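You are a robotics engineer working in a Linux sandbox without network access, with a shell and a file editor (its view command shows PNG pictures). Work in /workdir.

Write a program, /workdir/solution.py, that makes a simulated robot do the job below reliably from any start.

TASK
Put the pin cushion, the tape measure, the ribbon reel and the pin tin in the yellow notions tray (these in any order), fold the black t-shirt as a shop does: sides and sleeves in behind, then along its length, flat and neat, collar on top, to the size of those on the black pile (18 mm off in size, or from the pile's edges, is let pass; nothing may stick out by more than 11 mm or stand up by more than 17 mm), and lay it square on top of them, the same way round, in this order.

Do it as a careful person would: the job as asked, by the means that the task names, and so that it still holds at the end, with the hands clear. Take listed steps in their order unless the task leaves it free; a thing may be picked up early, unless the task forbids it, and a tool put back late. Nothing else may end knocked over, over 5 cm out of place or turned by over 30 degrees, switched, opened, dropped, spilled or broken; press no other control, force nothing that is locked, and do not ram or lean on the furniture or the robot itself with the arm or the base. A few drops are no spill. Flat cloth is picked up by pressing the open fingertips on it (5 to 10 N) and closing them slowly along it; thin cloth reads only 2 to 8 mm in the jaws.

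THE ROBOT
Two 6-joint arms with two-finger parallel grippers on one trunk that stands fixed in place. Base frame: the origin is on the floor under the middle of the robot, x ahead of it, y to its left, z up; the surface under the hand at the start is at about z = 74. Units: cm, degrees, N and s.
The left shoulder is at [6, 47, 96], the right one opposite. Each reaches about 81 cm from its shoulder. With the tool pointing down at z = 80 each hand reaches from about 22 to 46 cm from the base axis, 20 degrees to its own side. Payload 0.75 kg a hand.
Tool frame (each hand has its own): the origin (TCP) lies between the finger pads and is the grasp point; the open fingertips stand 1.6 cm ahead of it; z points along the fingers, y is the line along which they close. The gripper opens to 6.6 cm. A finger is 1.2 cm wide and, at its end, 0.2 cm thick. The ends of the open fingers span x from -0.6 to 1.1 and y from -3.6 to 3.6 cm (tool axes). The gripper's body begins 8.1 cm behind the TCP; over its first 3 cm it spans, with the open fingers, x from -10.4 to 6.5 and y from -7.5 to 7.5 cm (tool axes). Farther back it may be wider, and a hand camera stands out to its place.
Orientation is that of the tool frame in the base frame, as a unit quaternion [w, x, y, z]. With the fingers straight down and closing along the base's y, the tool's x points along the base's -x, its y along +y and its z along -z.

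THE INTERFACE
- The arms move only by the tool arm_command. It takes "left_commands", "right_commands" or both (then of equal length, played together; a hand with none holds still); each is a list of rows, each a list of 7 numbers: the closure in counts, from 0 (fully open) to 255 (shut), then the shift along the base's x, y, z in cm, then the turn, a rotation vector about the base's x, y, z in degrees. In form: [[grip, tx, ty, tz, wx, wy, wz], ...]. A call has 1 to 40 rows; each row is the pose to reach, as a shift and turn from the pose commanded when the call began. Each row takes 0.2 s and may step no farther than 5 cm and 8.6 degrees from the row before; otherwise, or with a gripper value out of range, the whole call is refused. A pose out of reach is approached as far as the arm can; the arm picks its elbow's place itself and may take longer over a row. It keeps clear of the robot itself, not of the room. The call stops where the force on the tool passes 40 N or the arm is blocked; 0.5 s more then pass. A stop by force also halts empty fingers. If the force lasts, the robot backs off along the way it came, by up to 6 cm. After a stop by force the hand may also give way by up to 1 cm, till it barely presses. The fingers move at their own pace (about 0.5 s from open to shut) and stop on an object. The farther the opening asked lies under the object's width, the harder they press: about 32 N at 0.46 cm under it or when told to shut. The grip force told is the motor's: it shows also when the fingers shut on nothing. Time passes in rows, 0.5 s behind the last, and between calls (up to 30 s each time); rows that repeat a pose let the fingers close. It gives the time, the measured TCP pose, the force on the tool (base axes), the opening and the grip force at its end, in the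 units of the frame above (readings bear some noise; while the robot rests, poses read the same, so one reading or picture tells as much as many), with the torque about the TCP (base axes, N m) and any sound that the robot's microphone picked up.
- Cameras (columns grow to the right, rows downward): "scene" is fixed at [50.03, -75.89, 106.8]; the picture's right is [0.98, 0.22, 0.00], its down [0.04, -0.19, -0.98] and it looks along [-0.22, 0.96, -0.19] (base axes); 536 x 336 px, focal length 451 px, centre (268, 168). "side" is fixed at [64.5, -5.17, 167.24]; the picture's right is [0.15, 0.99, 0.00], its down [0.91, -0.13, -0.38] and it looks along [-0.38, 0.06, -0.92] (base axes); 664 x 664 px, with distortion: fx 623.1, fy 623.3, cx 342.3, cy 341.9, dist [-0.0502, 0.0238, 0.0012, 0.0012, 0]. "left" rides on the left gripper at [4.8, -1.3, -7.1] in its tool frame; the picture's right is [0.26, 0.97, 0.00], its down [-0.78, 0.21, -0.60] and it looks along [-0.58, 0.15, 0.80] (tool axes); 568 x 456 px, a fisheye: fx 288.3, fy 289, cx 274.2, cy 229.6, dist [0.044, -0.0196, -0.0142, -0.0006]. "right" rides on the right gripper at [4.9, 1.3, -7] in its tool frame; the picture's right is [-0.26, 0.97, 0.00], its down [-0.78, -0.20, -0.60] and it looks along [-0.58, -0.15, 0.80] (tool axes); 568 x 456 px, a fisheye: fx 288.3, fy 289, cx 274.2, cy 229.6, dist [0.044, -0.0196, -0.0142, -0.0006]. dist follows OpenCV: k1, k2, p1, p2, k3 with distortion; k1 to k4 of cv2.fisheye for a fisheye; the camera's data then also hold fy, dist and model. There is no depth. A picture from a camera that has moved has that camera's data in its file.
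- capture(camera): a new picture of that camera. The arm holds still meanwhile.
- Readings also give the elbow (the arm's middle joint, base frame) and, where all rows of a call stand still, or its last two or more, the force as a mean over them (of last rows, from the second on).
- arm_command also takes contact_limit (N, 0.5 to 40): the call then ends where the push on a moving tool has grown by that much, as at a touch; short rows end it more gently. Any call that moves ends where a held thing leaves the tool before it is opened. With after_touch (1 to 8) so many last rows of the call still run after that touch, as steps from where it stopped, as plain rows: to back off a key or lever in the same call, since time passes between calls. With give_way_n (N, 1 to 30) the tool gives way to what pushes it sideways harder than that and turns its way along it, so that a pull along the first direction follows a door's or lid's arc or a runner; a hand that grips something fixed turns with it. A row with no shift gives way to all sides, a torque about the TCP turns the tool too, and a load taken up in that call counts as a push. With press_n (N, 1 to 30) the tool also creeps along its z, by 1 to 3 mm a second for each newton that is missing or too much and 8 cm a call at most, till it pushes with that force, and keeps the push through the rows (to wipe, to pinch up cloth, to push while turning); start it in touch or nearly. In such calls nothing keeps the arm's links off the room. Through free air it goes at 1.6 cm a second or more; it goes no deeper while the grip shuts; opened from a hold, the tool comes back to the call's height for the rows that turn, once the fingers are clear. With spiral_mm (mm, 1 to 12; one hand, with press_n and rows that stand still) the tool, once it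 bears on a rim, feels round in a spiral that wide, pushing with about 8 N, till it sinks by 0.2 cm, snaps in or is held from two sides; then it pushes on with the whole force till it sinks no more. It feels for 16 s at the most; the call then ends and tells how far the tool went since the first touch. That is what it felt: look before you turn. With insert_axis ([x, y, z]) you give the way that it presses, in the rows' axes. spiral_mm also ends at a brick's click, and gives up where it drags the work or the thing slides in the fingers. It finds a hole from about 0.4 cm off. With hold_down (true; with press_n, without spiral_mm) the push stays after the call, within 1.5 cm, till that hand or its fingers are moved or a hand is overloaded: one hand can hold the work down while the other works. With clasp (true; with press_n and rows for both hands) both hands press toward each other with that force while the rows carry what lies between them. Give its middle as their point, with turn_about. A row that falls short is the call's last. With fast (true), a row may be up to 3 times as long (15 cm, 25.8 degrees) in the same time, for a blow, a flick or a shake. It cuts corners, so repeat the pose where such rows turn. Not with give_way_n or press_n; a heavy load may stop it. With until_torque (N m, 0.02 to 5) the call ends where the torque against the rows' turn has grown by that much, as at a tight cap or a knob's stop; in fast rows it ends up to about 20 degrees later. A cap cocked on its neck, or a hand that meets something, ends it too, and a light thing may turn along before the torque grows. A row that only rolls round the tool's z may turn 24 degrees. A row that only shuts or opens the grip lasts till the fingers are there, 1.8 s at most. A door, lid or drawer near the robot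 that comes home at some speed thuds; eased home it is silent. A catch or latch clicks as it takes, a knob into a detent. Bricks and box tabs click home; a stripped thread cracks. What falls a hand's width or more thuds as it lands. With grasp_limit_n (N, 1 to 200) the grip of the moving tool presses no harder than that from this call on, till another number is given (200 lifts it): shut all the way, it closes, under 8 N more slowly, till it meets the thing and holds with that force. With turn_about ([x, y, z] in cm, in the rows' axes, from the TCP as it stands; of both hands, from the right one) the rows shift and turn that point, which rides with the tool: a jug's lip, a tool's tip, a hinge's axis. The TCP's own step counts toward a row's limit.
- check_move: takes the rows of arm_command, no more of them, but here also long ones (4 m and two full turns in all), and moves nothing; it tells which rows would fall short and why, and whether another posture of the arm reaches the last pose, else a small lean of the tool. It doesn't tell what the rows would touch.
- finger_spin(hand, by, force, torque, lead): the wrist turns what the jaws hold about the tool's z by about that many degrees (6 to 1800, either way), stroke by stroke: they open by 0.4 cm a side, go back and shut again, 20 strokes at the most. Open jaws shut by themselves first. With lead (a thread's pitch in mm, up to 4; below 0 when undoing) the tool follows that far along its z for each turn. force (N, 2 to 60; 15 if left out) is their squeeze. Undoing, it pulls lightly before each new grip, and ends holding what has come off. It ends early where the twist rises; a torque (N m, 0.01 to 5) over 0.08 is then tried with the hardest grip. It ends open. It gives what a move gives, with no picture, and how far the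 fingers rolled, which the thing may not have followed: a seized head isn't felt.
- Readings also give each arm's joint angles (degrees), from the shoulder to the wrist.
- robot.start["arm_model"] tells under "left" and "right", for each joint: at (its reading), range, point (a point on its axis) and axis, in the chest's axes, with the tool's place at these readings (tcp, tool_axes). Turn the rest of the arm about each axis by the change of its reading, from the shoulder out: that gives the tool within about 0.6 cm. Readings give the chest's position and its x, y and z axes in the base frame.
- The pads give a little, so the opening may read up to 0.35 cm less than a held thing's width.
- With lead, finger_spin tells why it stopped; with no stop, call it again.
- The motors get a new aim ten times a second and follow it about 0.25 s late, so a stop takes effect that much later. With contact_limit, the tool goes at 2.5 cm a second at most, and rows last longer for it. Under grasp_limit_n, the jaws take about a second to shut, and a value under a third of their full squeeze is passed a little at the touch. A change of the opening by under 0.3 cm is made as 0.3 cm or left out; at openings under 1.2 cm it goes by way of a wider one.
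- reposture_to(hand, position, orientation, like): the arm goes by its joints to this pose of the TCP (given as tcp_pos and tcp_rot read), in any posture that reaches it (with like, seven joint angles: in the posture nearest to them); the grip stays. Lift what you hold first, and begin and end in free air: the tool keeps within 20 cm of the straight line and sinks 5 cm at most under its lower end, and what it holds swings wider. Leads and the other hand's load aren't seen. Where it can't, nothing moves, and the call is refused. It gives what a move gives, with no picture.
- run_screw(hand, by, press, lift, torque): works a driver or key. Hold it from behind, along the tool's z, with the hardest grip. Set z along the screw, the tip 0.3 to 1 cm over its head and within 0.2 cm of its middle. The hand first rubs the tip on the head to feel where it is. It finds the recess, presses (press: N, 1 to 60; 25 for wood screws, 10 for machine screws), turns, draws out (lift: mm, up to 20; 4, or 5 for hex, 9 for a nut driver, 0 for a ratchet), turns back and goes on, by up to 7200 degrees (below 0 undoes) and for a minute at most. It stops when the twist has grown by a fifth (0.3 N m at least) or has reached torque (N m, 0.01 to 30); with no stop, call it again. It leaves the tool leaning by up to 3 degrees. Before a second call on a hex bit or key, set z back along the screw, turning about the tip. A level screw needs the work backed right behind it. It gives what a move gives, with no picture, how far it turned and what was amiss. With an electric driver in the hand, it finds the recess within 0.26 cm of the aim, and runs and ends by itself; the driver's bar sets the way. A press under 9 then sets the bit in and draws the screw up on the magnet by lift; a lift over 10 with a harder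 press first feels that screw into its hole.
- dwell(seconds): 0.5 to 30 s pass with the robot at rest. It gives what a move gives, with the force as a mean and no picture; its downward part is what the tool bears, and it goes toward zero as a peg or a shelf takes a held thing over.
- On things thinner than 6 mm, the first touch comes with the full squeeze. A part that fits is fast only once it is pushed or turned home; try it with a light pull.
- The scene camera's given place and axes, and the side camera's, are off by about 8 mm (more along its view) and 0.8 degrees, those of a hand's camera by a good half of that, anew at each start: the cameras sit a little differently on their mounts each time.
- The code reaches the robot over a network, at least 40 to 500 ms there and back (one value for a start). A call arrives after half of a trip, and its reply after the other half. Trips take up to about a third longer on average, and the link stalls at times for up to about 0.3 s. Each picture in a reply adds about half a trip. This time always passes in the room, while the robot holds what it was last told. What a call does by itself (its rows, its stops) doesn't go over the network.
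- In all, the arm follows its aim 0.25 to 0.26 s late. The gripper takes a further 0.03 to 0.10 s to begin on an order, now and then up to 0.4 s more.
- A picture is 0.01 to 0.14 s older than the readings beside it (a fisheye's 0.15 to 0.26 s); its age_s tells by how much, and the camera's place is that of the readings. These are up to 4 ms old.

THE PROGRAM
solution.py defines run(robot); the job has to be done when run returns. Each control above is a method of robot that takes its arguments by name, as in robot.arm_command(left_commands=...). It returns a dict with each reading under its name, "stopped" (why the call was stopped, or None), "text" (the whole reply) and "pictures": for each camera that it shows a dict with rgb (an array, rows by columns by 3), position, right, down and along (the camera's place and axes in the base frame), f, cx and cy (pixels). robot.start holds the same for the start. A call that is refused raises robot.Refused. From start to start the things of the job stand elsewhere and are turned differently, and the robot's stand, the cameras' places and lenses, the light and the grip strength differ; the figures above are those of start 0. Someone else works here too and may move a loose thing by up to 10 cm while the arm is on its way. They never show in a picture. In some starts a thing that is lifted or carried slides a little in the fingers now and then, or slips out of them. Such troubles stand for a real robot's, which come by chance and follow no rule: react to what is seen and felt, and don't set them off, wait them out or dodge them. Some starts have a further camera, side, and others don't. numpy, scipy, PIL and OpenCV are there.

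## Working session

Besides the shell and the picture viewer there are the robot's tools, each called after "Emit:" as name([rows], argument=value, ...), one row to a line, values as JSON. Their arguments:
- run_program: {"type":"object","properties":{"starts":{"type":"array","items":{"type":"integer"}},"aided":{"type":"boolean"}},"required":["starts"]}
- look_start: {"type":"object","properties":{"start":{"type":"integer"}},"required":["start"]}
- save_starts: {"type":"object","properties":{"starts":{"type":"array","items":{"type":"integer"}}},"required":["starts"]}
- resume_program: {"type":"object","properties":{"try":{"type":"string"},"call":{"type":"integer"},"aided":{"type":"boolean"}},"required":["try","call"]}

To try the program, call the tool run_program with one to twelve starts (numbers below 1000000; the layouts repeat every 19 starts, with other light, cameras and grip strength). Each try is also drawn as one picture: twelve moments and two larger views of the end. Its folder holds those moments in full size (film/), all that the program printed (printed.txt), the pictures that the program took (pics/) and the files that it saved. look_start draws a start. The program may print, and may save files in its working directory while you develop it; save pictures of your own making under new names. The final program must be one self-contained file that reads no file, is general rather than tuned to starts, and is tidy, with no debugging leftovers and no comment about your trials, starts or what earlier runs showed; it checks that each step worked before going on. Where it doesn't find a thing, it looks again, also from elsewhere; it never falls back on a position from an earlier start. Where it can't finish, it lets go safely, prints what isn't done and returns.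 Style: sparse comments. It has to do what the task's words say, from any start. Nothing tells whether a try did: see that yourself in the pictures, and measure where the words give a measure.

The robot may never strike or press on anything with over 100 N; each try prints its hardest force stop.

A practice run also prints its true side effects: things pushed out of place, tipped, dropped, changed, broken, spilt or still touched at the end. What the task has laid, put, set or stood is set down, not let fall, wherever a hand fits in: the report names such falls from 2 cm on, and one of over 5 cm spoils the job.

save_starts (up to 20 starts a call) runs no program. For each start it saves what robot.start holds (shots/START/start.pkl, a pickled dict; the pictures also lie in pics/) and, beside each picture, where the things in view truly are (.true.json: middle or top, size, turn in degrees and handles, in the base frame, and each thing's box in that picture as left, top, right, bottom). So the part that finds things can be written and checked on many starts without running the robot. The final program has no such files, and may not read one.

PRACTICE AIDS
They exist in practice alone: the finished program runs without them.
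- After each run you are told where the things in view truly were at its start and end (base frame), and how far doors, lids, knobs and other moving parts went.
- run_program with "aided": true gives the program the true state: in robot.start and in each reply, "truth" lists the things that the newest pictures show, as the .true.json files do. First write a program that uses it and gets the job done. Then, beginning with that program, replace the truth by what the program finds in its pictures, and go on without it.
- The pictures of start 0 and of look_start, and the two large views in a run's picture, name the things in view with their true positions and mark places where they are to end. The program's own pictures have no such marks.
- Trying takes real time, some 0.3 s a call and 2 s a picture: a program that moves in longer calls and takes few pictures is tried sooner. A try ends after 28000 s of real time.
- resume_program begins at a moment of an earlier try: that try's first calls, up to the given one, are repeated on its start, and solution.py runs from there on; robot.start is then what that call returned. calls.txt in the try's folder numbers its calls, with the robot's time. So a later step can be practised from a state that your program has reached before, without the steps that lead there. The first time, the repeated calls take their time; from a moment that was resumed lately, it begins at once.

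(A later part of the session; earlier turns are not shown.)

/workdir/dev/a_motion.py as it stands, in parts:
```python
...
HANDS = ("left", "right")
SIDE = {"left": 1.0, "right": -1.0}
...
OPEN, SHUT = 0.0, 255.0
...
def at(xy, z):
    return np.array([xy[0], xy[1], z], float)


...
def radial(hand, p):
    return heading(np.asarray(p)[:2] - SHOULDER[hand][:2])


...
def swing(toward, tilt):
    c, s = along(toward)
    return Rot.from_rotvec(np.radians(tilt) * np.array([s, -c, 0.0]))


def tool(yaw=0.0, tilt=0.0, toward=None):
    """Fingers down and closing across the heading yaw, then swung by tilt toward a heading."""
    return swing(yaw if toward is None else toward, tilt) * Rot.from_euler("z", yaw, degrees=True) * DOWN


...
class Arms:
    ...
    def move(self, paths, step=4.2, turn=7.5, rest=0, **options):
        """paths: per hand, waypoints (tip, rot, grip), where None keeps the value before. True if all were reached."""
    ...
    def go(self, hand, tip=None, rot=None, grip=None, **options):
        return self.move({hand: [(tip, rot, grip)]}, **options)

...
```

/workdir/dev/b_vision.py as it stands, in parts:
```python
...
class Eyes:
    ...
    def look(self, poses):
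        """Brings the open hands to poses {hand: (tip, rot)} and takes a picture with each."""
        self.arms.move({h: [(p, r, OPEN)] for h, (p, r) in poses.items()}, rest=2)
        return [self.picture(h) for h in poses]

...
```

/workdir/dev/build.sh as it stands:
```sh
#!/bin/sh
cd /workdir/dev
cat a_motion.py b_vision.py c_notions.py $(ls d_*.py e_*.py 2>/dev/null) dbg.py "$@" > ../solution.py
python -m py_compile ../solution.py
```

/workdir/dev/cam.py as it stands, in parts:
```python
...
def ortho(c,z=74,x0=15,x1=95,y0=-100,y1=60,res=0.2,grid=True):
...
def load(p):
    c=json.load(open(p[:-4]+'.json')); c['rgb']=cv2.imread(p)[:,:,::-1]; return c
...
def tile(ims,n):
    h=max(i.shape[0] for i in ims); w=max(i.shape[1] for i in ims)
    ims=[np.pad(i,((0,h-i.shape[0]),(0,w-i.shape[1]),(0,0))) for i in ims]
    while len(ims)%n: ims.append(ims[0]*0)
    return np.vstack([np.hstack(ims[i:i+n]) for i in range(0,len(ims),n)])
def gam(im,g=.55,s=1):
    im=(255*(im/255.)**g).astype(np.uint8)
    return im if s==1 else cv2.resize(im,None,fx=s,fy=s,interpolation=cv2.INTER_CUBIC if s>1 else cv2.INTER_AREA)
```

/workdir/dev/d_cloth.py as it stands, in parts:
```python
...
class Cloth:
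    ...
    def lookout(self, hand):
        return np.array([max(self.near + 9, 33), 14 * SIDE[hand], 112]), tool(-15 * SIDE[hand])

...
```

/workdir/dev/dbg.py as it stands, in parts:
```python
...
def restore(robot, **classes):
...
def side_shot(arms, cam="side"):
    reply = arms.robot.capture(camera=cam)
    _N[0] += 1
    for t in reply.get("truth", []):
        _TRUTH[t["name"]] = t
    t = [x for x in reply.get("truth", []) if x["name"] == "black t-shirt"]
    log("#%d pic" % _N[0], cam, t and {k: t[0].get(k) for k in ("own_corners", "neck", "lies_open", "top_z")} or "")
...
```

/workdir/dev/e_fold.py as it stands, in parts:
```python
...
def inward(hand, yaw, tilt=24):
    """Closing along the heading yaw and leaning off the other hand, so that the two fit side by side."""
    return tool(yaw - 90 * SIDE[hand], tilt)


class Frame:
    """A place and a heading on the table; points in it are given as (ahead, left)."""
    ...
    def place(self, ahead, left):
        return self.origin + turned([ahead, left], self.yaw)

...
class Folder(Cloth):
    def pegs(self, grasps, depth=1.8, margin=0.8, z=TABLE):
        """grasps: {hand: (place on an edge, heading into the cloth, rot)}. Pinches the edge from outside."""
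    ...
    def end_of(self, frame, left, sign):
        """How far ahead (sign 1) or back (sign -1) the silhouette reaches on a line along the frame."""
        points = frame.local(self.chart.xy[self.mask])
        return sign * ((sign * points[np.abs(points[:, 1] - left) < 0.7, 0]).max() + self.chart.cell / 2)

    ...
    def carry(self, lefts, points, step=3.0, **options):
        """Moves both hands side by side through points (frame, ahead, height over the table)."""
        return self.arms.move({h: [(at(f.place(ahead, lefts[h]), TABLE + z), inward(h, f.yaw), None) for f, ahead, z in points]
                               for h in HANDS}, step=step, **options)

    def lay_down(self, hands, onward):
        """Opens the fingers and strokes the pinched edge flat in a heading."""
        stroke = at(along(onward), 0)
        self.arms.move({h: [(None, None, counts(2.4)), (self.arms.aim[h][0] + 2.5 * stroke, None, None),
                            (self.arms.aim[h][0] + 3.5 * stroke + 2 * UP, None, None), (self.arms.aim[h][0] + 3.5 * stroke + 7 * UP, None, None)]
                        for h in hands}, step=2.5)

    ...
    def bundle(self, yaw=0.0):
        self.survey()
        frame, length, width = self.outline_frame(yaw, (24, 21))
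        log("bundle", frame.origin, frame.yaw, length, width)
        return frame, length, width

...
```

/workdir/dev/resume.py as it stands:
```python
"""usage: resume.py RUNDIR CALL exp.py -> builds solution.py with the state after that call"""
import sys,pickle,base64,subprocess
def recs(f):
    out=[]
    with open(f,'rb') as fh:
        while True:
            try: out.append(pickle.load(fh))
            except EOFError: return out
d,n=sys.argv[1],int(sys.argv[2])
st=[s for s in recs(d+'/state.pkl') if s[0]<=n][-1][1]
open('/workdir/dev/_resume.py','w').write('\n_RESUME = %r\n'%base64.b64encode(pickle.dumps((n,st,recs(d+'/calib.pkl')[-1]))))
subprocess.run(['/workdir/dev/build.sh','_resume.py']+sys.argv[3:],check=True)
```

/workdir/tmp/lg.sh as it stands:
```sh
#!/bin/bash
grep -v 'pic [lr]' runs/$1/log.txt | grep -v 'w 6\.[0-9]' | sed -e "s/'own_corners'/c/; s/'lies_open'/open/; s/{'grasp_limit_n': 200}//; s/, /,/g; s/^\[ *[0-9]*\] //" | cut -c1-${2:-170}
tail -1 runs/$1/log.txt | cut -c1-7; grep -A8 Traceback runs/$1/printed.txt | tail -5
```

```bash
cd /workdir; python - <<'E'
import cv2,glob,numpy as np
def g(i,gm=.55): return (255*(i/255.)**gm).astype(np.uint8)
a=cv2.imread('runs/028_start12/film/02_299s.png')[100:310,130:410]
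b=cv2.imread('runs/028_start12/film/04_355s.png')[40:250,150:430]
c=cv2.imread('runs/028_start12/film/06_422s.png')[60:270,150:430]
d=cv2.imread('runs/028_start12/film/09_502s.png')[50:260,130:410]
r=lambda i:g(cv2.resize(i,None,fx=2.3,fy=2.3,interpolation=cv2.INTER_CUBIC))
cv2.imwrite('tmp/a.png',np.vstack([np.hstack([r(a),r(b)]),np.hstack([r(c),r(d)])]))
E
grep -c . runs/028_start12/calls.txt; grep -i "stop" runs/028_start12/calls.txt | cut -c1-200 | head; sed -n 1,40p dev/exp15.py
```

```text
253


def run(robot):
    S = restore(robot)
    c, arms, eyes = S["cloth"], S["arms"], S["eyes"]
    arms.move({h: [((36, 20 * s, 104), None, None)] for h, s in SIDE.items()})
    def bundle():
        c.survey()
        box = c.chart.box(c.chart.grown(c.chart.grown(c.mask, -2), 2))
        log("bundle", box)
        return box
    mid, yaw, L, W = bundle()
    arms.go("right", (30, -36, 104), tool(0))
    h = "left"
    p = mid - [3, 0]
    rot = level_tool(h, p, radial(h, p))
    arms.move({h: [(at(p, 82), rot, OPEN), (at(p, 77), None, None), (at(p, 75.2), None, None)]})
    arms.move({h: [(at([41, 12], 74.8), tool(radial(h, p)), None)]}, step=2)
    arms.move({h: [(at([41, 12], 84), None, None)]})
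    mid, yaw, L, W = bundle()
    side_shot(arms)
    arms.go("right", (30, -36, 104), tool(0))
    r = radial(h, mid)
    arms.move({h: [(at(mid, 84), tool(r - 90), OPEN), (at(mid, 77), None, None), (at(mid, 74.8), None, None)]})
    arms.move({h: [(None, tool(r), None)]}, turn=7)
    arms.move({h: [(None, tool(r + 90), None)]}, turn=7)
    arms.move({h: [(at(mid, 84), None, None)]})
    mid, yaw, L, W = bundle()
    side_shot(arms)
    side_shot(arms, "scene")
```

View /workdir/tmp/a.png

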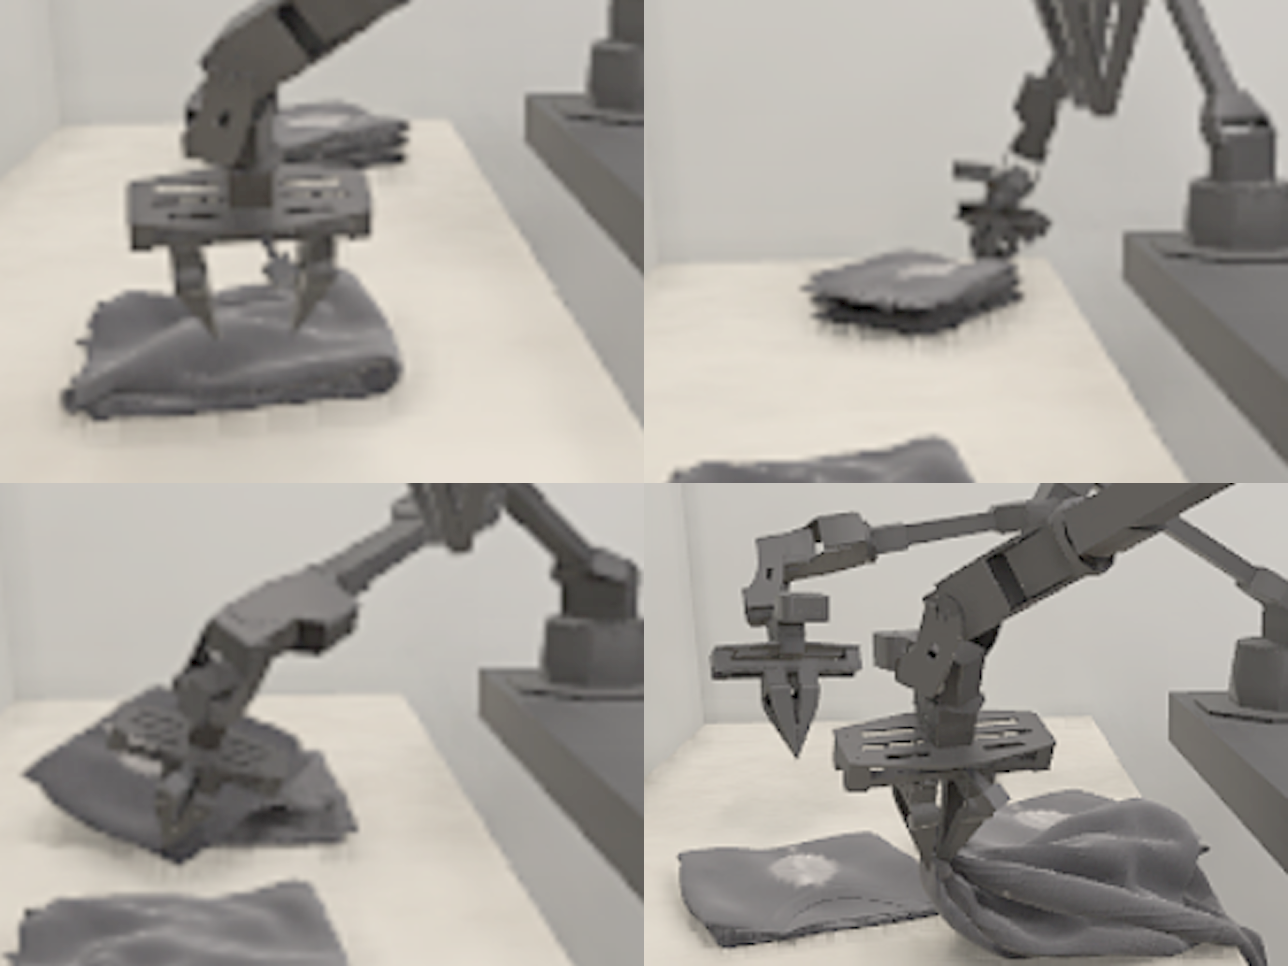

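```bash
cd /workdir; grep -n "pic side\|bundle" runs/028_start12/log.txt | cut -c1-100 | head -4; grep -h "stopped in" runs/0{09,13,18,19}_start12/log.txt | cut -c1-220
cat > dev/exp21.py <<'E'


def scoop(c, yaw=0.0):
    frame, length, width = c.bundle(yaw)
    lefts = {h: s * (width / 2 - 2.6) for h, s in SIDE.items()}
    c.pegs({h: (frame.place(c.end_of(frame, lefts[h], -1), lefts[h]), frame.yaw, swing(frame.yaw, 25) * inward(h, frame.yaw))
            for h in HANDS}, 2.4, 0.9)
    return frame, length, lefts


def lay(c, goal, way, top=0.0):
    frame, length, lefts = scoop(c)
    hang, end = 24.0, way * (length / 2 - 1.4)
    c.carry(lefts, [(frame, -length / 2 + 1.5 + 0.6 * z, z) for z in (4, 12, 20)] + [(frame, 2, top + hang + 3),
                    (goal, end - way * (hang + 4), top + hang + 2)], rest=2)
    side_shot(c.arms, "scene")
    c.carry(lefts, [(goal, end - way * 6, top + 4), (goal, end - way * 3, top + 2.4), (goal, end, top + 1.8)], step=2.2)
    c.lay_down(HANDS, goal.yaw + 90 - 90 * way)


def twist(c, by, spot):
    arms, h = c.arms, "left"
    frame, length, width = c.bundle()
    side_shot(arms)
    arms.go("right", (30, -36, 104), tool(0))
    mid, r = frame.origin, radial(h, frame.origin)
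    by = by / 0.92
    arms.move({h: [(at(mid, 84), tool(r - by / 2), OPEN), (at(mid, 77), None, None), (at(mid, 74.8), None, None)]})
    arms.move({h: [(at((mid + spot) / 2, 74.8), tool(r), None), (at(spot, 74.8), tool(r + by / 2), None), (at(spot, 84), None, None)]}, turn=7)


def run(robot):
    S = restore(robot, cloth=Folder)
    c, arms, eyes = S["cloth"], S["arms"], S["eyes"]
    lay(c, Frame((47, 10), 0), 1)
    twist(c, 180, np.array([47, 14.]))
    eyes.look({h: c.lookout(h) for h in HANDS})
    side_shot(arms)
    lay(c, Frame((46, -8), 0), -1)
    c.bundle()
    side_shot(arms)
    side_shot(arms, "scene")
E
```

```text
23:[  82] bundle [51.61, 2.88] 6.43 24.79 20.54
29:[ 123] #167 pic side {'own_corners': [[63.4, 5.9, 75.1], [63.2, 16.2, 74.6], [57.5, 11.6, 75.0], 
121:[ 424] bundle [56.51, -0.4] 7.55 29.58 43.91
141:[ 562] #244 pic side {'own_corners': [[31.5, -7.8, 78.2], [31.5, 2.2, 74.2], [33.2, -2.4, 77.6],
[ 180] #78 t=122.3 r 15 to [44.9, -16.9, 73.3] tilt 0 err [-0.0, 0.0, 0.9] F [-2, -1, 0] w 6.1 {'grasp_limit_n': 200} stopped in row 15 (right hand): the force on the tool passed its limit at 40 N (the readings are from 
[ 180] TEXT ['stops so far: 1, the hardest at 40 N', 'stopped in row 15 (right hand): the force on the tool passed its limit at 40 N (the readings are from after the stop); the commanded pose is now the measured one']
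[ 415] #87 t=153.3 r 13 to [39.0, -7.2, 73.3] tilt 0 err [-0.5, 0.2, 0.8] F [-2, -1, 1] w 4.38 {'grasp_limit_n': 200} stopped in row 13 (right hand): the force on the tool passed its limit at 40 N (the readings are from 
[ 415] TEXT ['stops so far: 2, the hardest at 40 N', 'stopped in row 13 (right hand): the force on the tool passed its limit at 40 N (the readings are from after the stop); the commanded pose is now the measured one']
```

```bash
cd /workdir; python dev/resume.py runs/028_start12 167 exp21.py; sed -n 160,170p runs/028_start12/calls.txt | cut -c1-120; grep -n "#16[5-7]" runs/028_start12/log.txt | cut -c1-90
```

```text
160 288.6 s arm_command
161 288.8 s capture
162 289.0 s capture
163 295.4 s arm_command
164 299.4 s arm_command
165 303.4 s arm_command
166 305.7 s arm_command
167 305.8 s capture
168 308.8 s arm_command
169 308.9 s capture
170 317.8 s arm_command
27:[ 120] #165 t=303.4 l 16 to [52.0, 12.0, 82.0] tilt 14 err [0.1, 0.2, -0.2] F [1, -1, -
28:[ 121] #166 t=305.7 l 8 to [36.0, 28.0, 104.0] tilt 0 err [-0.1, -0.0, -0.1] F [2, -1, 
29:[ 123] #167 pic side {'own_corners': [[63.4, 5.9, 75.1], [63.2, 16.2, 74.6], [57.5, 11.
```

Emit:
resume_program(try="runs/028_start12", call=167, aided=true)

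```text
start 12: the program ran to its end; ended at 374 s after 34 calls; force stops 0; side effects: none; picture: runs/029_start12/film.png
truly, at the start (base frame, cm): pin cushion middle [39.6, 26.7, 75.6], turned -80.0 degrees; yellow notions tray top [58.1, 24.5, 74.4], turned 63.0 degrees; tape measure middle [30.6, 8.0, 75.0], turned -65.0 degrees; ribbon reel middle [33.3, 19.4, 75.1], turned -96.0 degrees; pin tin middle [41.5, 5.8, 75.0], turned -82.0 degrees; black t-shirt middle [51.2, -27.8, 77.0], its own corners (two of the hem, then the upper outer ends) [[43.7, -25.1, 74.2], [49.9, -30.5, 74.4], [49.3, -36.2, 74.1], [46.5, -18.4, 74.1]], the middle of its top edge [60.9, -31.1, 74.9], 18% lying open; notions tray middle [58.1, 24.5, 75.5], turned -117.0 degrees
truly, at the end (base frame, cm): pin cushion middle [68.4, 35.8, 76.0], turned -39.0 degrees; yellow notions tray top [64.6, 39.2, 74.4], turned 89.0 degrees; tape measure middle [68.7, 42.5, 75.4], turned -11.0 degrees; ribbon reel middle [61.9, 35.8, 75.5], turned -61.0 degrees; pin tin middle [61.6, 42.7, 75.4], turned -4.0 degrees; black t-shirt middle [44.1, -8.7, 75.2], its own corners (two of the hem, then the upper outer ends) [[54.7, 1.9, 74.6], [52.0, -19.3, 74.2], [51.0, -12.4, 75.8], [49.8, -5.5, 74.7]], the middle of its top edge [56.4, -10.9, 74.2], 32% lying open
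```

```bash
cd /workdir; tmp/lg.sh 029_start12 200 | grep -E "bundle|pic|NOTOK|w 0\.[1-9]" ; cat > tmp/s.py <<'E'
"""s.py run... : side-camera orthos centred on the shirt, plus scene crops"""
exec(open('tmp/ld.py').read())
import cam,re
ims=[]
box=[float(v) for v in sys.argv[2:6]] or [25,70,-26,30]
fs=[f for f in sorted(glob.glob('runs/'+sys.argv[1]+'/pics/*.png')) if '/000' not in f and ('side' in f or 'scene' in f)]
for f in fs[-int(sys.argv[6]) if len(sys.argv)>6 else 0:]:
    if 'side' in f: im=cam.ortho(cam.load(f),74,*box,(box[1]-box[0])/340)
    else: im=cv2.imread(f)[20:270,60:400]
    ims.append(gam(cv2.resize(im,(424,340),interpolation=cv2.INTER_CUBIC),.5))
cv2.imwrite('tmp/a.png',tile(ims,3))
E
python tmp/s.py 029_start12
```

```text
bundle [52.39,10.66] 4.95 24.69 20.92
#172 t=314.5 l 5 to [41.6,17.6,74.1] tilt 19 err [0.3,-0.6,0.7] F [-4,2,12] w 0.59   
#172 t=314.5 r 5 to [43.1,2.0,74.1] tilt 32 err [-0.2,0.7,0.9] F [-4,-2,8] w 0.78   
#173 t=320.4 l 26 to [29.9,17.9,100.0] tilt 24 err [-0.1,0.1,0.1] F [2,-2,0] w 0.56   
#173 t=320.4 r 26 to [29.9,2.1,100.0] tilt 24 err [-0.3,0.2,-0.1] F [2,4,0] w 0.64   
#174 pic scene {c: [[32.2,1.0,77.5],[32.2,16.9,78.4],[29.3,11.6,83.3],[32.6,10.0,86.5]],'neck': [29.0,11.2,77.0],open: 0.09,'top_z': 101.8}
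#175 t=325.2 l 19 to [57.9,17.9,75.8] tilt 24 err [-0.0,-0.2,0.1] F [-6,2,3] w 0.57   
#175 t=325.2 r 19 to [57.9,2.1,75.8] tilt 49 err [-0.1,0.7,0.6] F [0,0,4] w 0.7   
bundle [49.65,10.03] 2.07 26.62 21.37
#180 pic side {c: [[42.0,-0.7,74.2],[42.5,17.7,74.2],[43.5,10.8,76.1],[47.4,9.5,74.5]],'neck': [38.1,10.4,74.2],open: 0.29,'top_z': 77.5}
#187 pic side {c: [[60.1,19.9,74.2],[51.6,3.1,74.2],[53.7,10.5,76.4],[51.1,13.0,74.6]],'neck': [57.5,8.0,74.2],open: 0.28,'top_z': 78.0}
bundle [48.42,14.69] -19.33 25.46 21.2
#191 t=355.5 l 18 to [40.6,25.9,74.8] tilt 34 err [-0.3,0.2,0.6] F [-2,0,2] w 3.28   NOTOK
#191 t=355.5 r 18 to [35.3,10.8,74.8] tilt 34 err [-0.2,0.3,0.3] F [0,-4,2] w 3.28   NOTOK
#192 t=357.2 l 5 to [41.5,25.6,74.1] tilt 33 err [0.7,-0.3,0.5] F [-5,2,17] w 0.41   
#192 t=357.2 r 5 to [36.2,10.5,74.1] tilt 34 err [-0.3,0.8,0.7] F [-5,-4,12] w 0.63   
#193 t=363.3 l 27 to [62.7,0.0,100.0] tilt 58 err [-0.2,-0.3,-0.1] F [-6,3,0] w 0.29   
#193 t=363.3 r 27 to [62.7,-16.0,100.0] tilt 36 err [0.0,-0.3,-1.0] F [-5,-2,-1] w 0.46   
#194 pic scene {c: [[64.3,0.0,76.8],[62.5,-17.3,76.1],[63.1,-12.4,80.7],[60.3,-5.4,82.4]],'neck': [62.3,-9.2,76.1],open: 0.1,'top_z': 101.1}
#195 t=368.0 l 19 to [34.7,0.0,75.8] tilt 24 err [0.4,0.3,-0.1] F [3,-3,-1] w 0.29   
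#195 t=368.0 r 19 to [34.7,-16.0,75.8] tilt 24 err [0.3,0.1,0.2] F [3,2,0] w 0.45   
bundle [44.78,-8.25] -4.73 26.08 23.17
#200 pic side {c: [[54.7,1.9,74.6],[52.0,-19.3,74.2],[51.0,-12.4,75.8],[49.8,-5.5,74.7]],'neck': [56.4,-10.9,74.2],open: 0.32,'top_z': 78.0}
#201 pic scene {c: [[54.7,1.9,74.6],[52.0,-19.3,74.2],[51.0,-12.4,75.8],[49.8,-5.5,74.7]],'neck': [56.4,-10.9,74.2],open: 0.32,'top_z': 78.0}
```

View /workdir/tmp/a.png

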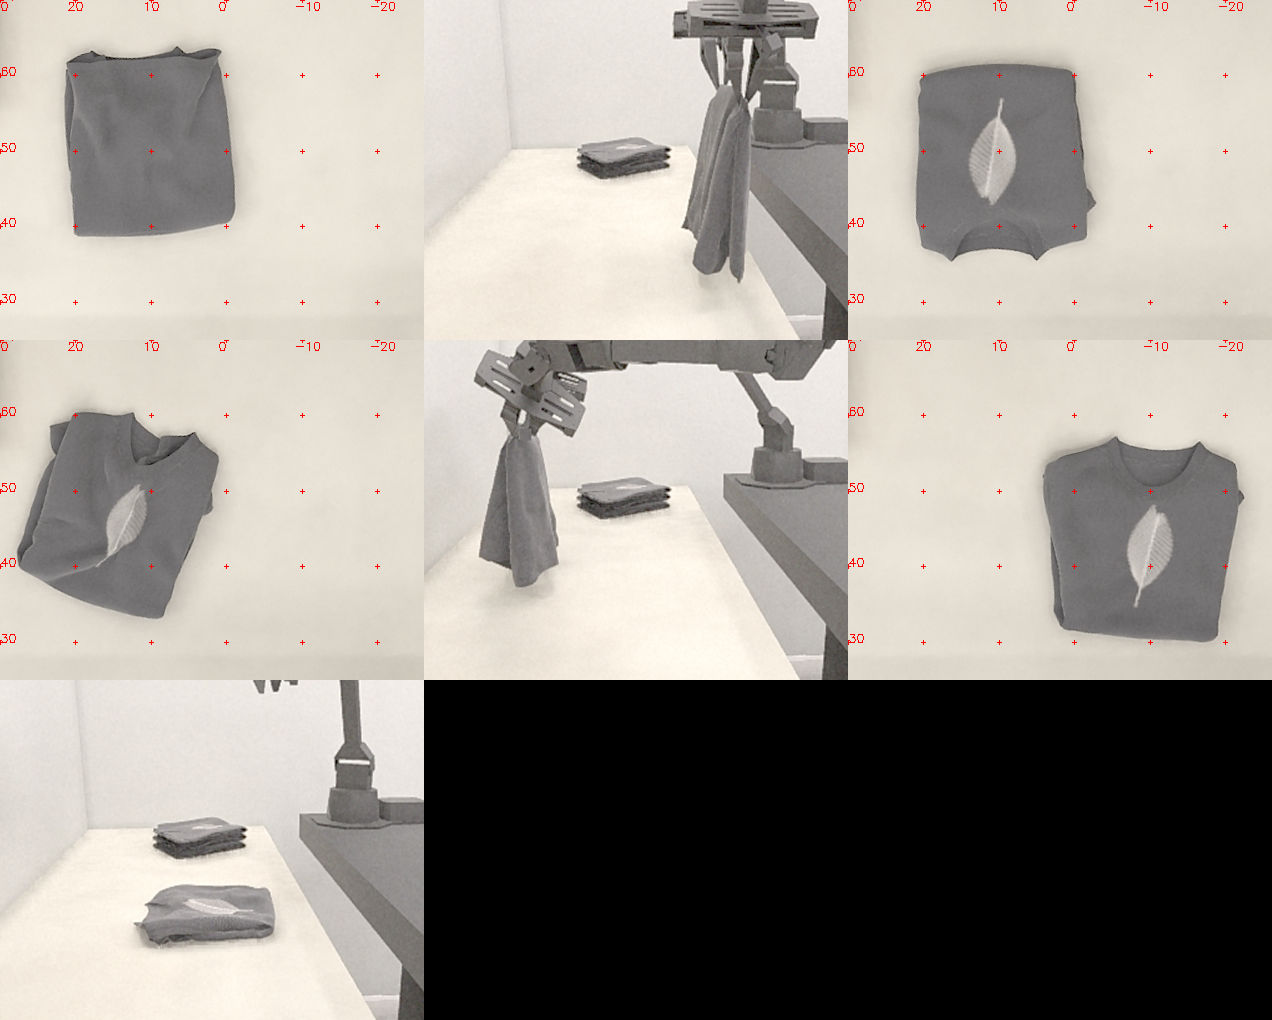

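```bash
cd /workdir
python - <<'E'
import json,glob
for s in range(19):
    T={}
    P=[]
    for f in glob.glob(f'shots/{s}/pics/*.true.json'):
        d=json.load(open(f)); d=d if isinstance(d,list) else d.get('things',d)
        for t in d:
            if 'folded' in t['name']: P.append((t['centre'][2],t['centre'][:2],t['yaw']))
            T[t['name']]=t
    P=sorted(P)
    xs=[T[n]['centre'][:2] for n in ('pin cushion','tape measure','ribbon reel','pin tin') if n in T]
    print(s,'heap',T['black t-shirt']['centre'][:2],'pile',P[-1][1],round(P[-1][2]+90),'tray',T.get('notions tray',{}).get('centre',[0,0])[:2],'notions ymin',min(x[1] for x in xs))
print([t for t in d if 'folded' in t['name']][:1])
E
```

```text
Traceback (most recent call last):
  File "<stdin>", line 12, in <module>
IndexError: list index out of range
```

```bash
cd /workdir; cat dev/c_notions.py; cat dev/lib10.py; for f in 4 7 11 12; do echo "--- $f"; cat dev/exp$f.py; done
```

```text
# ---------------------------------------------------------------- notions and tray

def red(c):
    return (c[..., 0] > 2 * c[..., 1:].max(-1)) & (c[..., 0] > 0.3)


def teal(c):
    return (c[..., 1] > 1.45 * c[..., 0]) & (c[..., 2] > 0.8 * c[..., 1]) & (c[..., 2] < 1.13 * c[..., 1]) & (c[..., 1] > 0.3)


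def blue(c):
    return (c[..., 2] > 1.2 * c[..., 0]) & (c[..., 2] > 1.13 * c[..., 1]) & (c[..., 2] > 0.45)


def yellow(c):
    return (c[..., 2] < 0.6 * c[..., 1]) & (c[..., 1] > 0.6 * c[..., 0]) & (c[..., 0] > 0.5)


# name: colour, height of the middle of the coloured part, area from above
NOTIONS = {"pin cushion": (red, 2.0, 16.5), "tape measure": (teal, 1.1, 20.0),
           "ribbon reel": (None, 2.2, 18.0), "pin tin": (blue, 1.0, 17.5)}
TRAY_HALF, TRAY_RIM, TRAY_FLOOR, TRAY_SPOT = 8.5, 3.0, 0.4, 3.4


def reel_in(picture, chart):
    """The reel shows as a small dark hole in a white disc."""
    colour, seen = picture.top(chart, TABLE + NOTIONS["ribbon reel"][1])
    n = len(chart.disc(2.0)) // 2
    radius = np.hypot(*np.mgrid[-n:n + 1, -n:n + 1]) * chart.cell
    hole, rim, disc = radius < 0.35, (radius > 0.7) & (radius < 0.95), (radius > 0.7) & (radius < 1.95)
    grey = shade(colour)
    white = (grey > 0.75) & (colour.min(-1) > 0.75 * colour.max(-1)) & seen
    contrast = cv2.erode(grey, rim.astype(np.uint8)) - cv2.filter2D(grey, -1, hole / hole.sum())
    contrast[~seen | (cv2.filter2D(white.astype(np.float32), -1, disc / disc.sum()) < 0.85)] = 0
    if contrast.max() < 0.15:
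        return None
    peak = chart.xy.reshape(-1, 2)[contrast.argmax()]
    near = (np.linalg.norm(chart.xy - peak, axis=-1) < 0.6) & (contrast > 0.5 * contrast.max())
    return chart.xy[near].mean(0), 0.0


def notion_in(picture, chart, name):
    test, height, area = NOTIONS[name]
    if test is None:
        return reel_in(picture, chart)
    colour, seen = picture.top(chart, TABLE + height)
    patch = chart.grown(chart.grown(test(colour) & seen, 0.6), -0.6)
    for blob in chart.blobs(patch, 0.4 * area):
        if 0.65 * area < chart.area(blob) < 2.2 * area and seen[chart.grown(blob, 0.3)].all():
            return chart.xy[blob].mean(0), chart.box(blob)[1]
    return None


def tray_in(picture, chart):
    colour, seen = picture.top(chart, TABLE + TRAY_RIM / 2)
    for blob in chart.blobs(yellow(colour) & seen, 100)[:1]:
        middle, yaw, length, width = chart.box(blob)
        if 2 * TRAY_HALF - 0.8 < width and length < 2 * TRAY_HALF + 3.5 and chart.area(blob) > 0.8 * length * width:
            return middle, yaw
    return None


def best_sighting(pictures, find):
    """Of what find() makes of each picture, that which was seen most nearly from above."""
    found = [(p, find(p)) for p in pictures]
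    found = [(norm(p.place[:2] - f[0]) / (p.place[2] - TABLE), f) for p, f in found if f]
    if len(found) > 2:
        middle = np.median([f[0] for _, f in found], axis=0)
        found = [item for item in found if norm(item[1][0] - middle) < 3] or found
    return min(found, key=lambda item: item[0])[1] if found else None


def off_square(points, middle, yaw, half):
    """Distance of points from a square; negative inside."""
    d = np.abs(turned(np.asarray(points) - middle, -yaw)) - half
    return np.linalg.norm(np.maximum(d, 0), axis=-1) + np.minimum(d.max(-1), 0)


class Notions:
    """The left hand's work: notions into the tray, and the tray out of the shirt's way and back."""

    hand = "left"

    def __init__(self, arms, eyes, pictures, near, left_end):
        self.arms, self.eyes = arms, eyes
        self.chart = Chart(near, near + 58, -25, left_end, 0.2)
        self.aside = left_end - TRAY_HALF - 1.5
        self.things = {n: best_sighting(pictures, lambda p: notion_in(p, self.chart, n)) for n in NOTIONS}
        self.tray = best_sighting(pictures, lambda p: tray_in(p, self.chart))
        self.home = None

    def search(self, what, find, guess):
        """Looks where a thing was last seen, then from elsewhere."""
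        views = [] if guess is None else [(guess[0], 30, radial(self.hand, guess[0]) + 20), (guess[0], 36, -5)]
        views += [((42, 12), 40, -15), ((55, 28), 38, -10), ((36, 30), 40, 10), ((56, 6), 38, -40)]
        for xy, height, yaw in views:
            found = find(self.eyes.look_at(self.hand, np.array(xy, float), height, yaw))
            if found:
                return found
        raise Trouble("the %s is not to be seen" % what)

    def find(self, name):
        self.things[name] = self.search(name, lambda p: notion_in(p, self.chart, name), self.things[name])
        return self.things[name]

    def find_tray(self):
        middle, yaw = self.search("tray", lambda p: tray_in(p, self.chart), self.tray)
        known = self.tray[1] if self.tray else 0.0
        self.tray = middle, known + wrap(yaw - known, 90)
        self.home = self.home or self.tray
        return self.tray

    def in_tray(self, name):
        return self.things[name] is not None and off_square(self.things[name][0], *self.tray, TRAY_HALF) < -1.5

    def loose(self):
        return [n for n in NOTIONS if not self.in_tray(n)]

    def clear_away(self):
        self.find_tray()
        for name in NOTIONS:
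            if self.things[name] is None:
                self.find(name)
        for _ in range(12):
            blocking = self.make_room()
            if not self.loose():
                for name in NOTIONS:
                    self.things[name] = notion_in(self.above_tray(name), self.chart, name) or self.find(name)
            if self.loose():
                self.put_in_tray((blocking or self.loose())[0])
            elif not blocking:
                return
        raise Trouble("not in the tray: " + ", ".join(self.loose()))

    def above_tray(self, name):
        if name == next(iter(NOTIONS)):
            self.check = self.eyes.look_at(self.hand, self.tray[0], 30, radial(self.hand, self.tray[0]) + 15)
        return self.check

    def make_room(self):
        """Slides the tray to the far left, unless notions lie in the way: those are returned."""
        middle, yaw = self.tray
        if middle[1] > min(self.aside, 38) - 2.5 and abs(wrap(yaw, 90)) < 15 and middle[0] > 57:
            return []
        blocking = None
        for x in (64, 66, 62, 68, 60):
            goal, turn = np.array([x, min(self.aside, 40)]), wrap(-yaw, 90)
            swept = [(middle + s * (goal - middle), yaw + s * turn) for s in np.linspace(0.1, 1, 10)]
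            blocking = [n for n in self.loose() if min(off_square(self.things[n][0], *t, TRAY_HALF) for t in swept) < 3.2]
            if not blocking:
                self.slide_tray(goal, yaw + turn, 2.0)
                break
        return blocking

    def put_back_tray(self):
        if self.home and (norm(self.tray[0] - self.home[0]) > 1.5 or abs(self.tray[1] - self.home[1]) > 8):
            self.find_tray()
            self.slide_tray(*self.home, 1.5)

    def slide_tray(self, goal, goal_yaw, within):
        hand, arms = self.hand, self.arms
        for _ in range(4):
            middle, yaw = self.tray
            turn = goal_yaw - yaw
            if norm(goal - middle) < within and abs(turn) < 8:
                return
            walls = [(middle + 8.3 * along(n), goal + 8.3 * along(n + turn), n) for n in yaw + 90 * np.arange(4)]
            start, end, normal = min(walls, key=lambda w: max(distance(hand, w[0]), distance(hand, w[1])))
            closing = radial(hand, start) + wrap(normal + 90 - radial(hand, start), 180)
            z, spin = TABLE + 1.0, Rot.from_euler("z", turn, degrees=True)
            rot = leaning(hand, at(start, z), tool(closing))
            rot = spin.inv() * leaning(hand, at(end, z), spin * rot)
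            arms.go(hand, at(start, z + 6), rot, counts(2.6))
            arms.reach(hand, at(start, z))
            arms.go(hand, grip=SHUT, grasp_limit_n=200)
            if 0.05 < arms.width(hand) < 1.5:
                arms.go(hand, at(end, z + 0.6), spin * rot, step=1.6, turn=3)
                arms.reach(hand, at(end, z))
                self.tray = goal, goal_yaw
            arms.go(hand, grip=counts(2.6))
            arms.go(hand, arms.aim[hand][0] + 7 * UP)
            self.find_tray()
        if norm(goal - self.tray[0]) > 2.5 * within or abs(goal_yaw - self.tray[1]) > 22:
            raise Trouble("the tray could not be slid to its place")

    def free_spot(self):
        """The farthest free quarter of the tray that the hand reaches."""
        middle, yaw = self.tray
        taken = [self.things[n][0] for n in NOTIONS if self.in_tray(n)]
        spots = [middle + turned([TRAY_SPOT, TRAY_SPOT], yaw + 90 * k) for k in range(4)]
        room = [min([norm(s - t) for t in taken] + [5.5]) for s in spots]
        reach = [distance(self.hand, s) for s in spots]
        return spots[max(range(4), key=lambda k: (reach[k] < 67, room[k], reach[k]))]

    def grasp_for(self, name, spot):
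        """Yaw and tilt of the tool that keep the fingers off the neighbours and reach both places."""
        hand = self.hand
        xy, axis = self.things[name]
        outward = radial(hand, xy)
        turns = wrap(axis - outward, 90) + np.array([0, -90, 90]) if name == "pin tin" else np.arange(-90, 91, 10)
        others = [self.things[n][0] for n in NOTIONS if n != name]
        options = []
        for yaw in outward + turns:
            fingers = xy + np.outer([-4.3, 4.3], along(yaw + 90))
            room = min([norm(f - o) - 2.7 for f in fingers for o in others] + [*off_square(fingers, *self.tray, TRAY_HALF), 1.8])
            for tilt in range(0, 36, 3):
                poses = (at(xy, TABLE), tool(yaw, tilt)), (at(spot, TABLE), tool(radial(hand, spot), tilt))
                lack = sum(Posture(hand, *pose).lack(1.6) for pose in poses)
                options.append((lack - room + 0.004 * abs(yaw - outward) + 0.02 * tilt, yaw, tilt))
        return min(options)[1:]

    def put_in_tray(self, name):
        hand, arms = self.hand, self.arms
        spot, z = self.free_spot(), TABLE + 0.55
        for _ in range(4):
            before = self.things[name][0]
            yaw, tilt = self.grasp_for(name, spot)
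            back = -tool(yaw, tilt).apply([0, 0, 1.0])
            picture, = self.eyes.look({hand: (at(before, z) + 10 * back, tool(yaw, tilt))})
            self.things[name] = notion_in(picture, Chart.around(before, 14, 0.1), name) or self.find(name)
            if norm(self.things[name][0] - before) < 1.5:
                break
        if self.in_tray(name):
            return
        yaw, tilt = self.grasp_for(name, spot)
        ahead = 0.6 * np.tan(np.radians(tilt))
        grasp = at(self.things[name][0] + ahead * along(yaw), z + 0.01 * tilt)
        arms.reach(hand, grasp + 3.5 * UP, tool(yaw, tilt))
        arms.go(hand, arms.aim[hand][0] - 3.5 * UP, step=2)
        arms.go(hand, grip=SHUT, grasp_limit_n=22)
        width, height = arms.width(hand), arms.tip(hand)[2]
        if 2.8 < width < 5.8:
            yaw = radial(hand, spot)
            goal = at(spot + ahead * along(yaw), height + TRAY_FLOOR)
            over = height + TRAY_RIM + 1.2
            carried = arms.move({hand: [(at(grasp, over), None, None), (at(goal, over), tool(yaw, tilt), None)]}, step=3.2)
            if carried and arms.width(hand) > 2.5:
                arms.go(hand, goal - 0.15 * UP, step=2)
                self.things[name] = spot, 0.0
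            elif arms.width(hand) > 2.5:
                arms.go(hand, at(arms.tip(hand), height), contact_limit=8)
        arms.go(hand, grip=counts(width + 1.2) if width > 2.8 else OPEN)
        arms.go(hand, at(arms.aim[hand][0], TABLE + 9))


def peg(arms, pegs, depth=1.6, margin=0.8, press=0.2, keep=0.5, tilt=0):
    """pegs: {hand: (edge xy, inward heading)}"""
    down, shut = {}, {}
    opening = depth + margin
    for h, (edge, inward) in pegs.items():
        rot = level_tool(h, edge, inward + 90, TABLE, tilt)
        closing = unit(rot.apply([0, 1.0, 0])[:2]); closing *= np.sign(closing @ along(inward))
        xy = edge + (depth - margin) / 2 * closing
        z0 = TABLE + 0.9 * np.hypot(*rot.apply([0, 0, 1.0])[:2])
        down[h] = [(at(xy, z0 + 6), rot, counts(opening)), (at(xy, z0 + 2), rot, None), (at(xy, z0 + 0.6), rot, None), (at(xy, z0 - press), rot, None)]
        shut[h] = [(at(xy + keep * s * opening / 2 * closing, z0 - press - 0.03 * s), None, counts(opening * (1 - s))) for s in (0.25, 0.5, 0.75, 1)]
    arms.move(down)
    arms.move(shut, rest=1)



def body(c, lo=25, hi=43):
    ch = c.chart
    xs = np.arange(max(lo, c.near + 1.5), hi, 0.6)
    out = {}
    for s in (1, -1):
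        ys = [s * (s * ch.y[0][c.mask[int((x - ch.origin[0]) / ch.cell)]]).max() + 0.15 * s for x in xs]
        out[s] = np.polyfit(xs, ys, 1)
    return out


def border(c, x, s):
    ch = c.chart
    ys = ch.y[0][c.mask[int((x - ch.origin[0]) / ch.cell)]]
    return np.array([x, ys.max() + 0.15 if s > 0 else ys.min() - 0.15])


def flip(arms, hand, line, goal=None, end_z=1.2, lean=0, n=8, extra=0.8):
    """waypoints that carry the held edge over the line y = line(x)"""
    p, rot = arms.aim[hand]
    yaw = heading(-rot.apply([1.0, 0, 0]) + rot.apply([0, 0, 1.0]))
    axis = np.degrees(np.arctan(line[0]))
    q = turned(p[:2] - [0, line[1]], -axis)
    s, r = np.sign(q[1]), abs(q[1])
    end = r - extra if goal is None else goal
    turn = wrap(2 * (axis - yaw), 180)
    out = []
    for a in np.linspace(0, 1, n + 1)[1:]:
        z = TABLE + 0.55 * r * (1 - abs(2 * a - 1) ** 1.6) + end_z * min(1, 4 * a)
        xy = turned([q[0], s * (r - a * (r + end))], axis) + [0, line[1]]
        out.append((at(xy, z), tool(yaw + a * turn, lean * a, axis + 90 * s), None))
    return out


--- 4


def run(robot):
    S = begin(robot, Cloth)
    c, arms = S["cloth"], S["arms"]
    hand = c.take_from_heap()
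    for k in range(2):
        xy, yaw, held = c.trail(hand)
        log("tip", xy, yaw, held)
        side_shot(arms)
        hand = other(hand)
        c.pinch({hand: (xy, yaw)})
        if k == 0:
            arms.go(other(hand), grip=OPEN)
    d, hgt = norm(held[:2] - xy), held[2] - TABLE
    span = np.hypot(d, hgt) + 1.0
    log("span", d, hgt, span)
    def both(x, z, tilt):
        return {h: ((x, s * span / 2, z), tool(-50 * s, tilt), None) for h, s in SIDE.items()}
    x0 = c.near + 6
    ws = [{h: (at(arms.aim[h][0], 100), None, None) for h in HANDS}, both(46, 116, 40), both(x0 + 32, 112, 45), both(x0, 76, 15)]
    arms.move({h: [w[h] for w in ws] for h in HANDS})
    c.let_go(HANDS)
    c.survey()
    side_shot(arms)
--- 7


def truth_frame():
    t = _TRUTH["black t-shirt"]
    k, neck = np.array(t["own_corners"])[:, :2], np.array(t["neck"])[:2]
    hem = k[:2].mean(0)
    return neck, heading(neck - hem), norm(neck - hem), {"left": max(k[2:], key=lambda p: p[1]), "right": min(k[2:], key=lambda p: p[1])}


def run(robot):
    S = restore(robot)
    c, arms = S["cloth"], S["arms"]
    c.survey()
    g = {h: c.corner(unit([1, s])) for h, s in SIDE.items()}
    c.pinch({h: (g[h][0] + [0.3, 0], -75 * s) for h, s in SIDE.items()}, opening=4.5)
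    span = norm(g["left"][0] - g["right"][0]) + 0.5
    def both(x, z, tilt, toward=22):
        return {h: ((x, s * span / 2, z), tool(-90 * s, tilt, -toward * s), None) for h, s in SIDE.items()}
    def go(ws, **k):
        arms.move({h: [w[h] for w in ws] for h in HANDS}, **k)
    go([{h: (at(arms.aim[h][0], 84), None, None) for h in HANDS}, both(50, 123, 60)])
    go([both(73, 122, 82), both(71.5, 114, 74), both(52, 96, 45), both(33, 77.5, 10), both(27, 75.5, 0)], step=4.6, turn=8)
    c.let_go(HANDS)
    c.survey()
    side_shot(arms)
    top, yaw, L, sleeves = truth_frame()
    log("frame", top, yaw, L)
    def place(down, y):
        return top + turned([-down, y], yaw)
    for h, s in SIDE.items():
        o = other(h)
        sl = turned(sleeves[h] - top, -yaw) + [-0.8, -1.3 * s]
        hem = np.array([-min(L - 1.3, top[0] - 30.5), 16 * s])
        c.pinch({h: (place(-sl[0], sl[1]), 0), o: (place(-hem[0], hem[1]), 45 * s)}, opening=4.5)
        paths = {h: [], o: []}
        for a in np.linspace(0, 1, 9)[1:]:
            for hand, p, y0, y1 in ((h, sl, 0, 0), (o, hem, 45 * s, -45 * s)):
                r = abs(p[1]) - 10.4
                y = s * (10.4 + r * np.cos(a * np.pi))
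                z = TABLE + 0.65 * r * np.sin(a * np.pi) + 1.3 * min(1, 4 * a) + (1.5 * a if hand == h else 0)
                paths[hand].append((at(place(-p[0], y), z), tool(y0 + a * (y1 - y0)), None))
        arms.move(paths)
        side_shot(arms, "scene")
        c.let_go(HANDS)
        c.survey()
        side_shot(arms)
    g = {h: (place(min(L - 1.3, top[0] - 30.5), 8.5 * s), -90 * s) for h, s in SIDE.items()}
    c.pinch(g, opening=4.5, tilt=25)
    r = min(L - 1.3, top[0] - 30.5) - 23.7
    paths = {h: [] for h in HANDS}
    for a in np.linspace(0, 1, 11)[1:]:
        for h, s in SIDE.items():
            z = TABLE + 0.75 * r * np.sin(a * np.pi) + 1.3 * min(1, 4 * a) + 1.5 * a
            paths[h].append((at(place(23.7 + r * np.cos(a * np.pi), 8.5 * s), z), tool(-90 * s, 25, -90 * s), None))
    arms.move(paths)
    side_shot(arms, "scene")
    c.let_go(HANDS)
    c.survey()
    side_shot(arms)
    side_shot(arms, "scene")
--- 11

def run(robot):
    S = restore(robot)
    c, arms, eyes = S["cloth"], S["arms"], S["eyes"]
    c.survey()
    b = body(c); mid = (b[1] + b[-1]) / 2
    for h, s in SIDE.items():
        xy, inward = c.corner(unit([0.25, s]))
        peg(arms, {h: (xy - 1.6 * along(inward), inward)}, 2.0)
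        arms.move({h: flip(arms, h, mid + [0, 10.0 * s], end_z=1.5)}, step=3)
        c.let_go([h], 2.5, 5)
        arms.move({h: [((50, 25 * s, 90), tool(-20 * s), OPEN)]})
    c.survey()
    side_shot(arms)
    x0 = 56
    def spot(x, s): return np.array([x, np.polyval(mid, x) + 8.5 * s])
    paths = {}
    for h, s in SIDE.items():
        rot = tool(-45 * s, 35)
        paths[h] = [(at(spot(x0, s), 80), rot, counts(2)), (at(spot(x0, s), 76), None, None), (at(spot(x0, s), 74.7), None, None)]
    arms.move(paths)
    arms.move({h: [(at(spot(x0 + 10, s), 74.7), None, None)] for h, s in SIDE.items()}, step=1.5)
    side_shot(arms, "scene")
    arms.move({h: [(at(spot(x0 + 10, s), 80), None, None)] for h, s in SIDE.items()})
    c.survey()
    side_shot(arms)
--- 12


def carry(arms, hand, goal, rise, end_z, yaw1, lean=0, toward=0, n=8):
    p, rot = arms.aim[hand]
    yaw = heading(-rot.apply([1.0, 0, 0]) + rot.apply([0, 0, 1.0]))
    turn = wrap(yaw1 - yaw, 180)
    return [(at(p[:2] + a * (goal - p[:2]), TABLE + rise * (1 - abs(2 * a - 1) ** 1.6) + end_z * min(1, 4 * a)), tool(yaw + a * turn, lean * a, toward), None) for a in np.linspace(0, 1, n + 1)[1:]]


def run(robot):
    S = restore(robot)
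    c, arms, eyes = S["cloth"], S["arms"], S["eyes"]
    c.survey()
    b = body(c, 58, 72); mid = (b[1] + b[-1]) / 2
    log(b)
    mid = np.polyfit([35, 65], [(border(c, 35, 1)[1] + border(c, 35, -1)[1]) / 2, np.polyval(mid, 65)], 1)
    hem = c.chart.x[c.mask & (np.abs(c.chart.y - np.polyval(mid, 30)) < 4)].min()
    log(mid, hem)
    for h, s in SIDE.items():
        xy, inward = c.corner(unit([-0.3, s]))
        log("corner", xy, inward)
        peg(arms, {h: (xy - 1.6 * along(inward), inward)}, 1.8)
        goal = np.array([hem + 0.7, np.polyval(mid, hem) + s * 4.2])
        arms.move({h: carry(arms, h, goal, 3.5, 1.0, -inward + 90, 15, 90 * s)}, step=2)
        c.let_go([h], 2.5, 5)
        arms.move({h: [((36, 25 * s, 90), tool(-20 * s), OPEN)]})
    c.survey()
    side_shot(arms)
    side_shot(arms, "scene")
    g = {}
    for h, s in SIDE.items():
        y = border(c, hem + 3, s)[1] - 2.0 * s
        g[h] = (np.array([c.chart.x[c.mask & (np.abs(c.chart.y - y) < 0.7)].min(), y]), 0)
    log(g)
    peg(arms, g, 2.0, tilt=24)
    pull = arms.aim["left"][0][0] - 26
    arms.move({h: [(arms.aim[h][0] + [-pull, 0, 1.0], None, None)] for h in HANDS}, step=2)
    paths = {h: carry(arms, h, arms.aim[h][0][:2] + 43 * unit([1, mid[0]]), 14, 2.2, 90, 0, 0, 12) for h in HANDS}
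    paths = {h: [(p, tool(-90 * SIDE[h], 24), g) for p, r, g in path] for h, path in paths.items()}
    arms.move(paths)
    side_shot(arms, "scene")
    c.let_go(HANDS, 2.5, 5)
    c.survey()
    side_shot(arms)
    side_shot(arms, "scene")
```

```bash
cd /workdir; ls shots/3 shots/3/pics; python - <<'E'
import json,glob
for s in range(19):
    T={}
    P=[]
    for f in glob.glob(f'shots/{s}/**/*.true.json',recursive=True):
        d=json.load(open(f)); d=d if isinstance(d,list) else d.get('things',d)
        for t in d:
            if 'folded' in t['name']: P.append((t['centre'][2],t['centre'][:2],t['yaw'])); ex=t
            T[t['name']]=t
    P=sorted(P)
    xs=[T[n]['centre'][:2] for n in ('pin cushion','tape measure','ribbon reel','pin tin') if n in T]
    print(s,'heap',T.get('black t-shirt',{}).get('centre',[0,0])[:2],'pile',P and (P[-1][1],round(P[-1][2]+90)),'tray',T.get('notions tray',{}).get('centre',[0,0])[:2],'ymin',min(x[1] for x in xs))
print(ex); print(T['black t-shirt'])
E
```

```text
shots/3:
pics
start.pkl

shots/3/pics:
000_left.json
000_left.png
000_left.true.json
000_right.json
000_right.png
000_right.true.json
000_scene.json
000_scene.png
000_scene.true.json
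000_side.json
000_side.png
000_side.true.json
0 heap [47.1, -18.7] pile [] tray [52.1, 22.6] ymin 1.6
1 heap [47.7, -14.0] pile [] tray [0, 0] ymin 7.1
2 heap [54.2, -8.5] pile [] tray [59.3, 21.1] ymin 15.5
3 heap [50.2, -26.9] pile [] tray [61.5, 12.9] ymin 6.3
4 heap [52.1, -31.8] pile [] tray [62.5, 7.5] ymin 2.2
5 heap [63.2, -24.0] pile [] tray [0, 0] ymin 6.8
6 heap [56.0, -20.3] pile [] tray [64.9, 28.1] ymin 11.0
7 heap [52.3, -29.4] pile [] tray [67.0, 14.4] ymin 3.8
8 heap [57.2, -29.6] pile [] tray [62.7, 12.9] ymin 0.4
9 heap [55.9, -15.3] pile [] tray [55.1, 25.2] ymin 16.8
10 heap [51.4, -23.0] pile [] tray [0, 0] ymin 3.9
11 heap [57.9, -27.8] pile [] tray [64.6, 17.7] ymin 4.4
12 heap [51.2, -27.8] pile [] tray [58.1, 24.5] ymin 5.8
13 heap [58.3, -16.3] pile [] tray [58.3, 31.2] ymin 11.4
14 heap [59.5, -19.9] pile [] tray [65.9, 19.9] ymin 2.0
15 heap [54.7, -13.5] pile [] tray [61.4, 16.3] ymin 15.4
16 heap [57.8, -22.8] pile [] tray [0, 0] ymin 10.4
17 heap [52.7, -23.0] pile [] tray [64.3, 8.8] ymin 3.1
18 heap [53.2, -22.9] pile [] tray [58.4, 4.6] ymin 0.7Traceback (most recent call last):
  File "<stdin>", line 13, in <module>
NameError: name 'ex' is not defined. Did you mean: 'hex'?
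```

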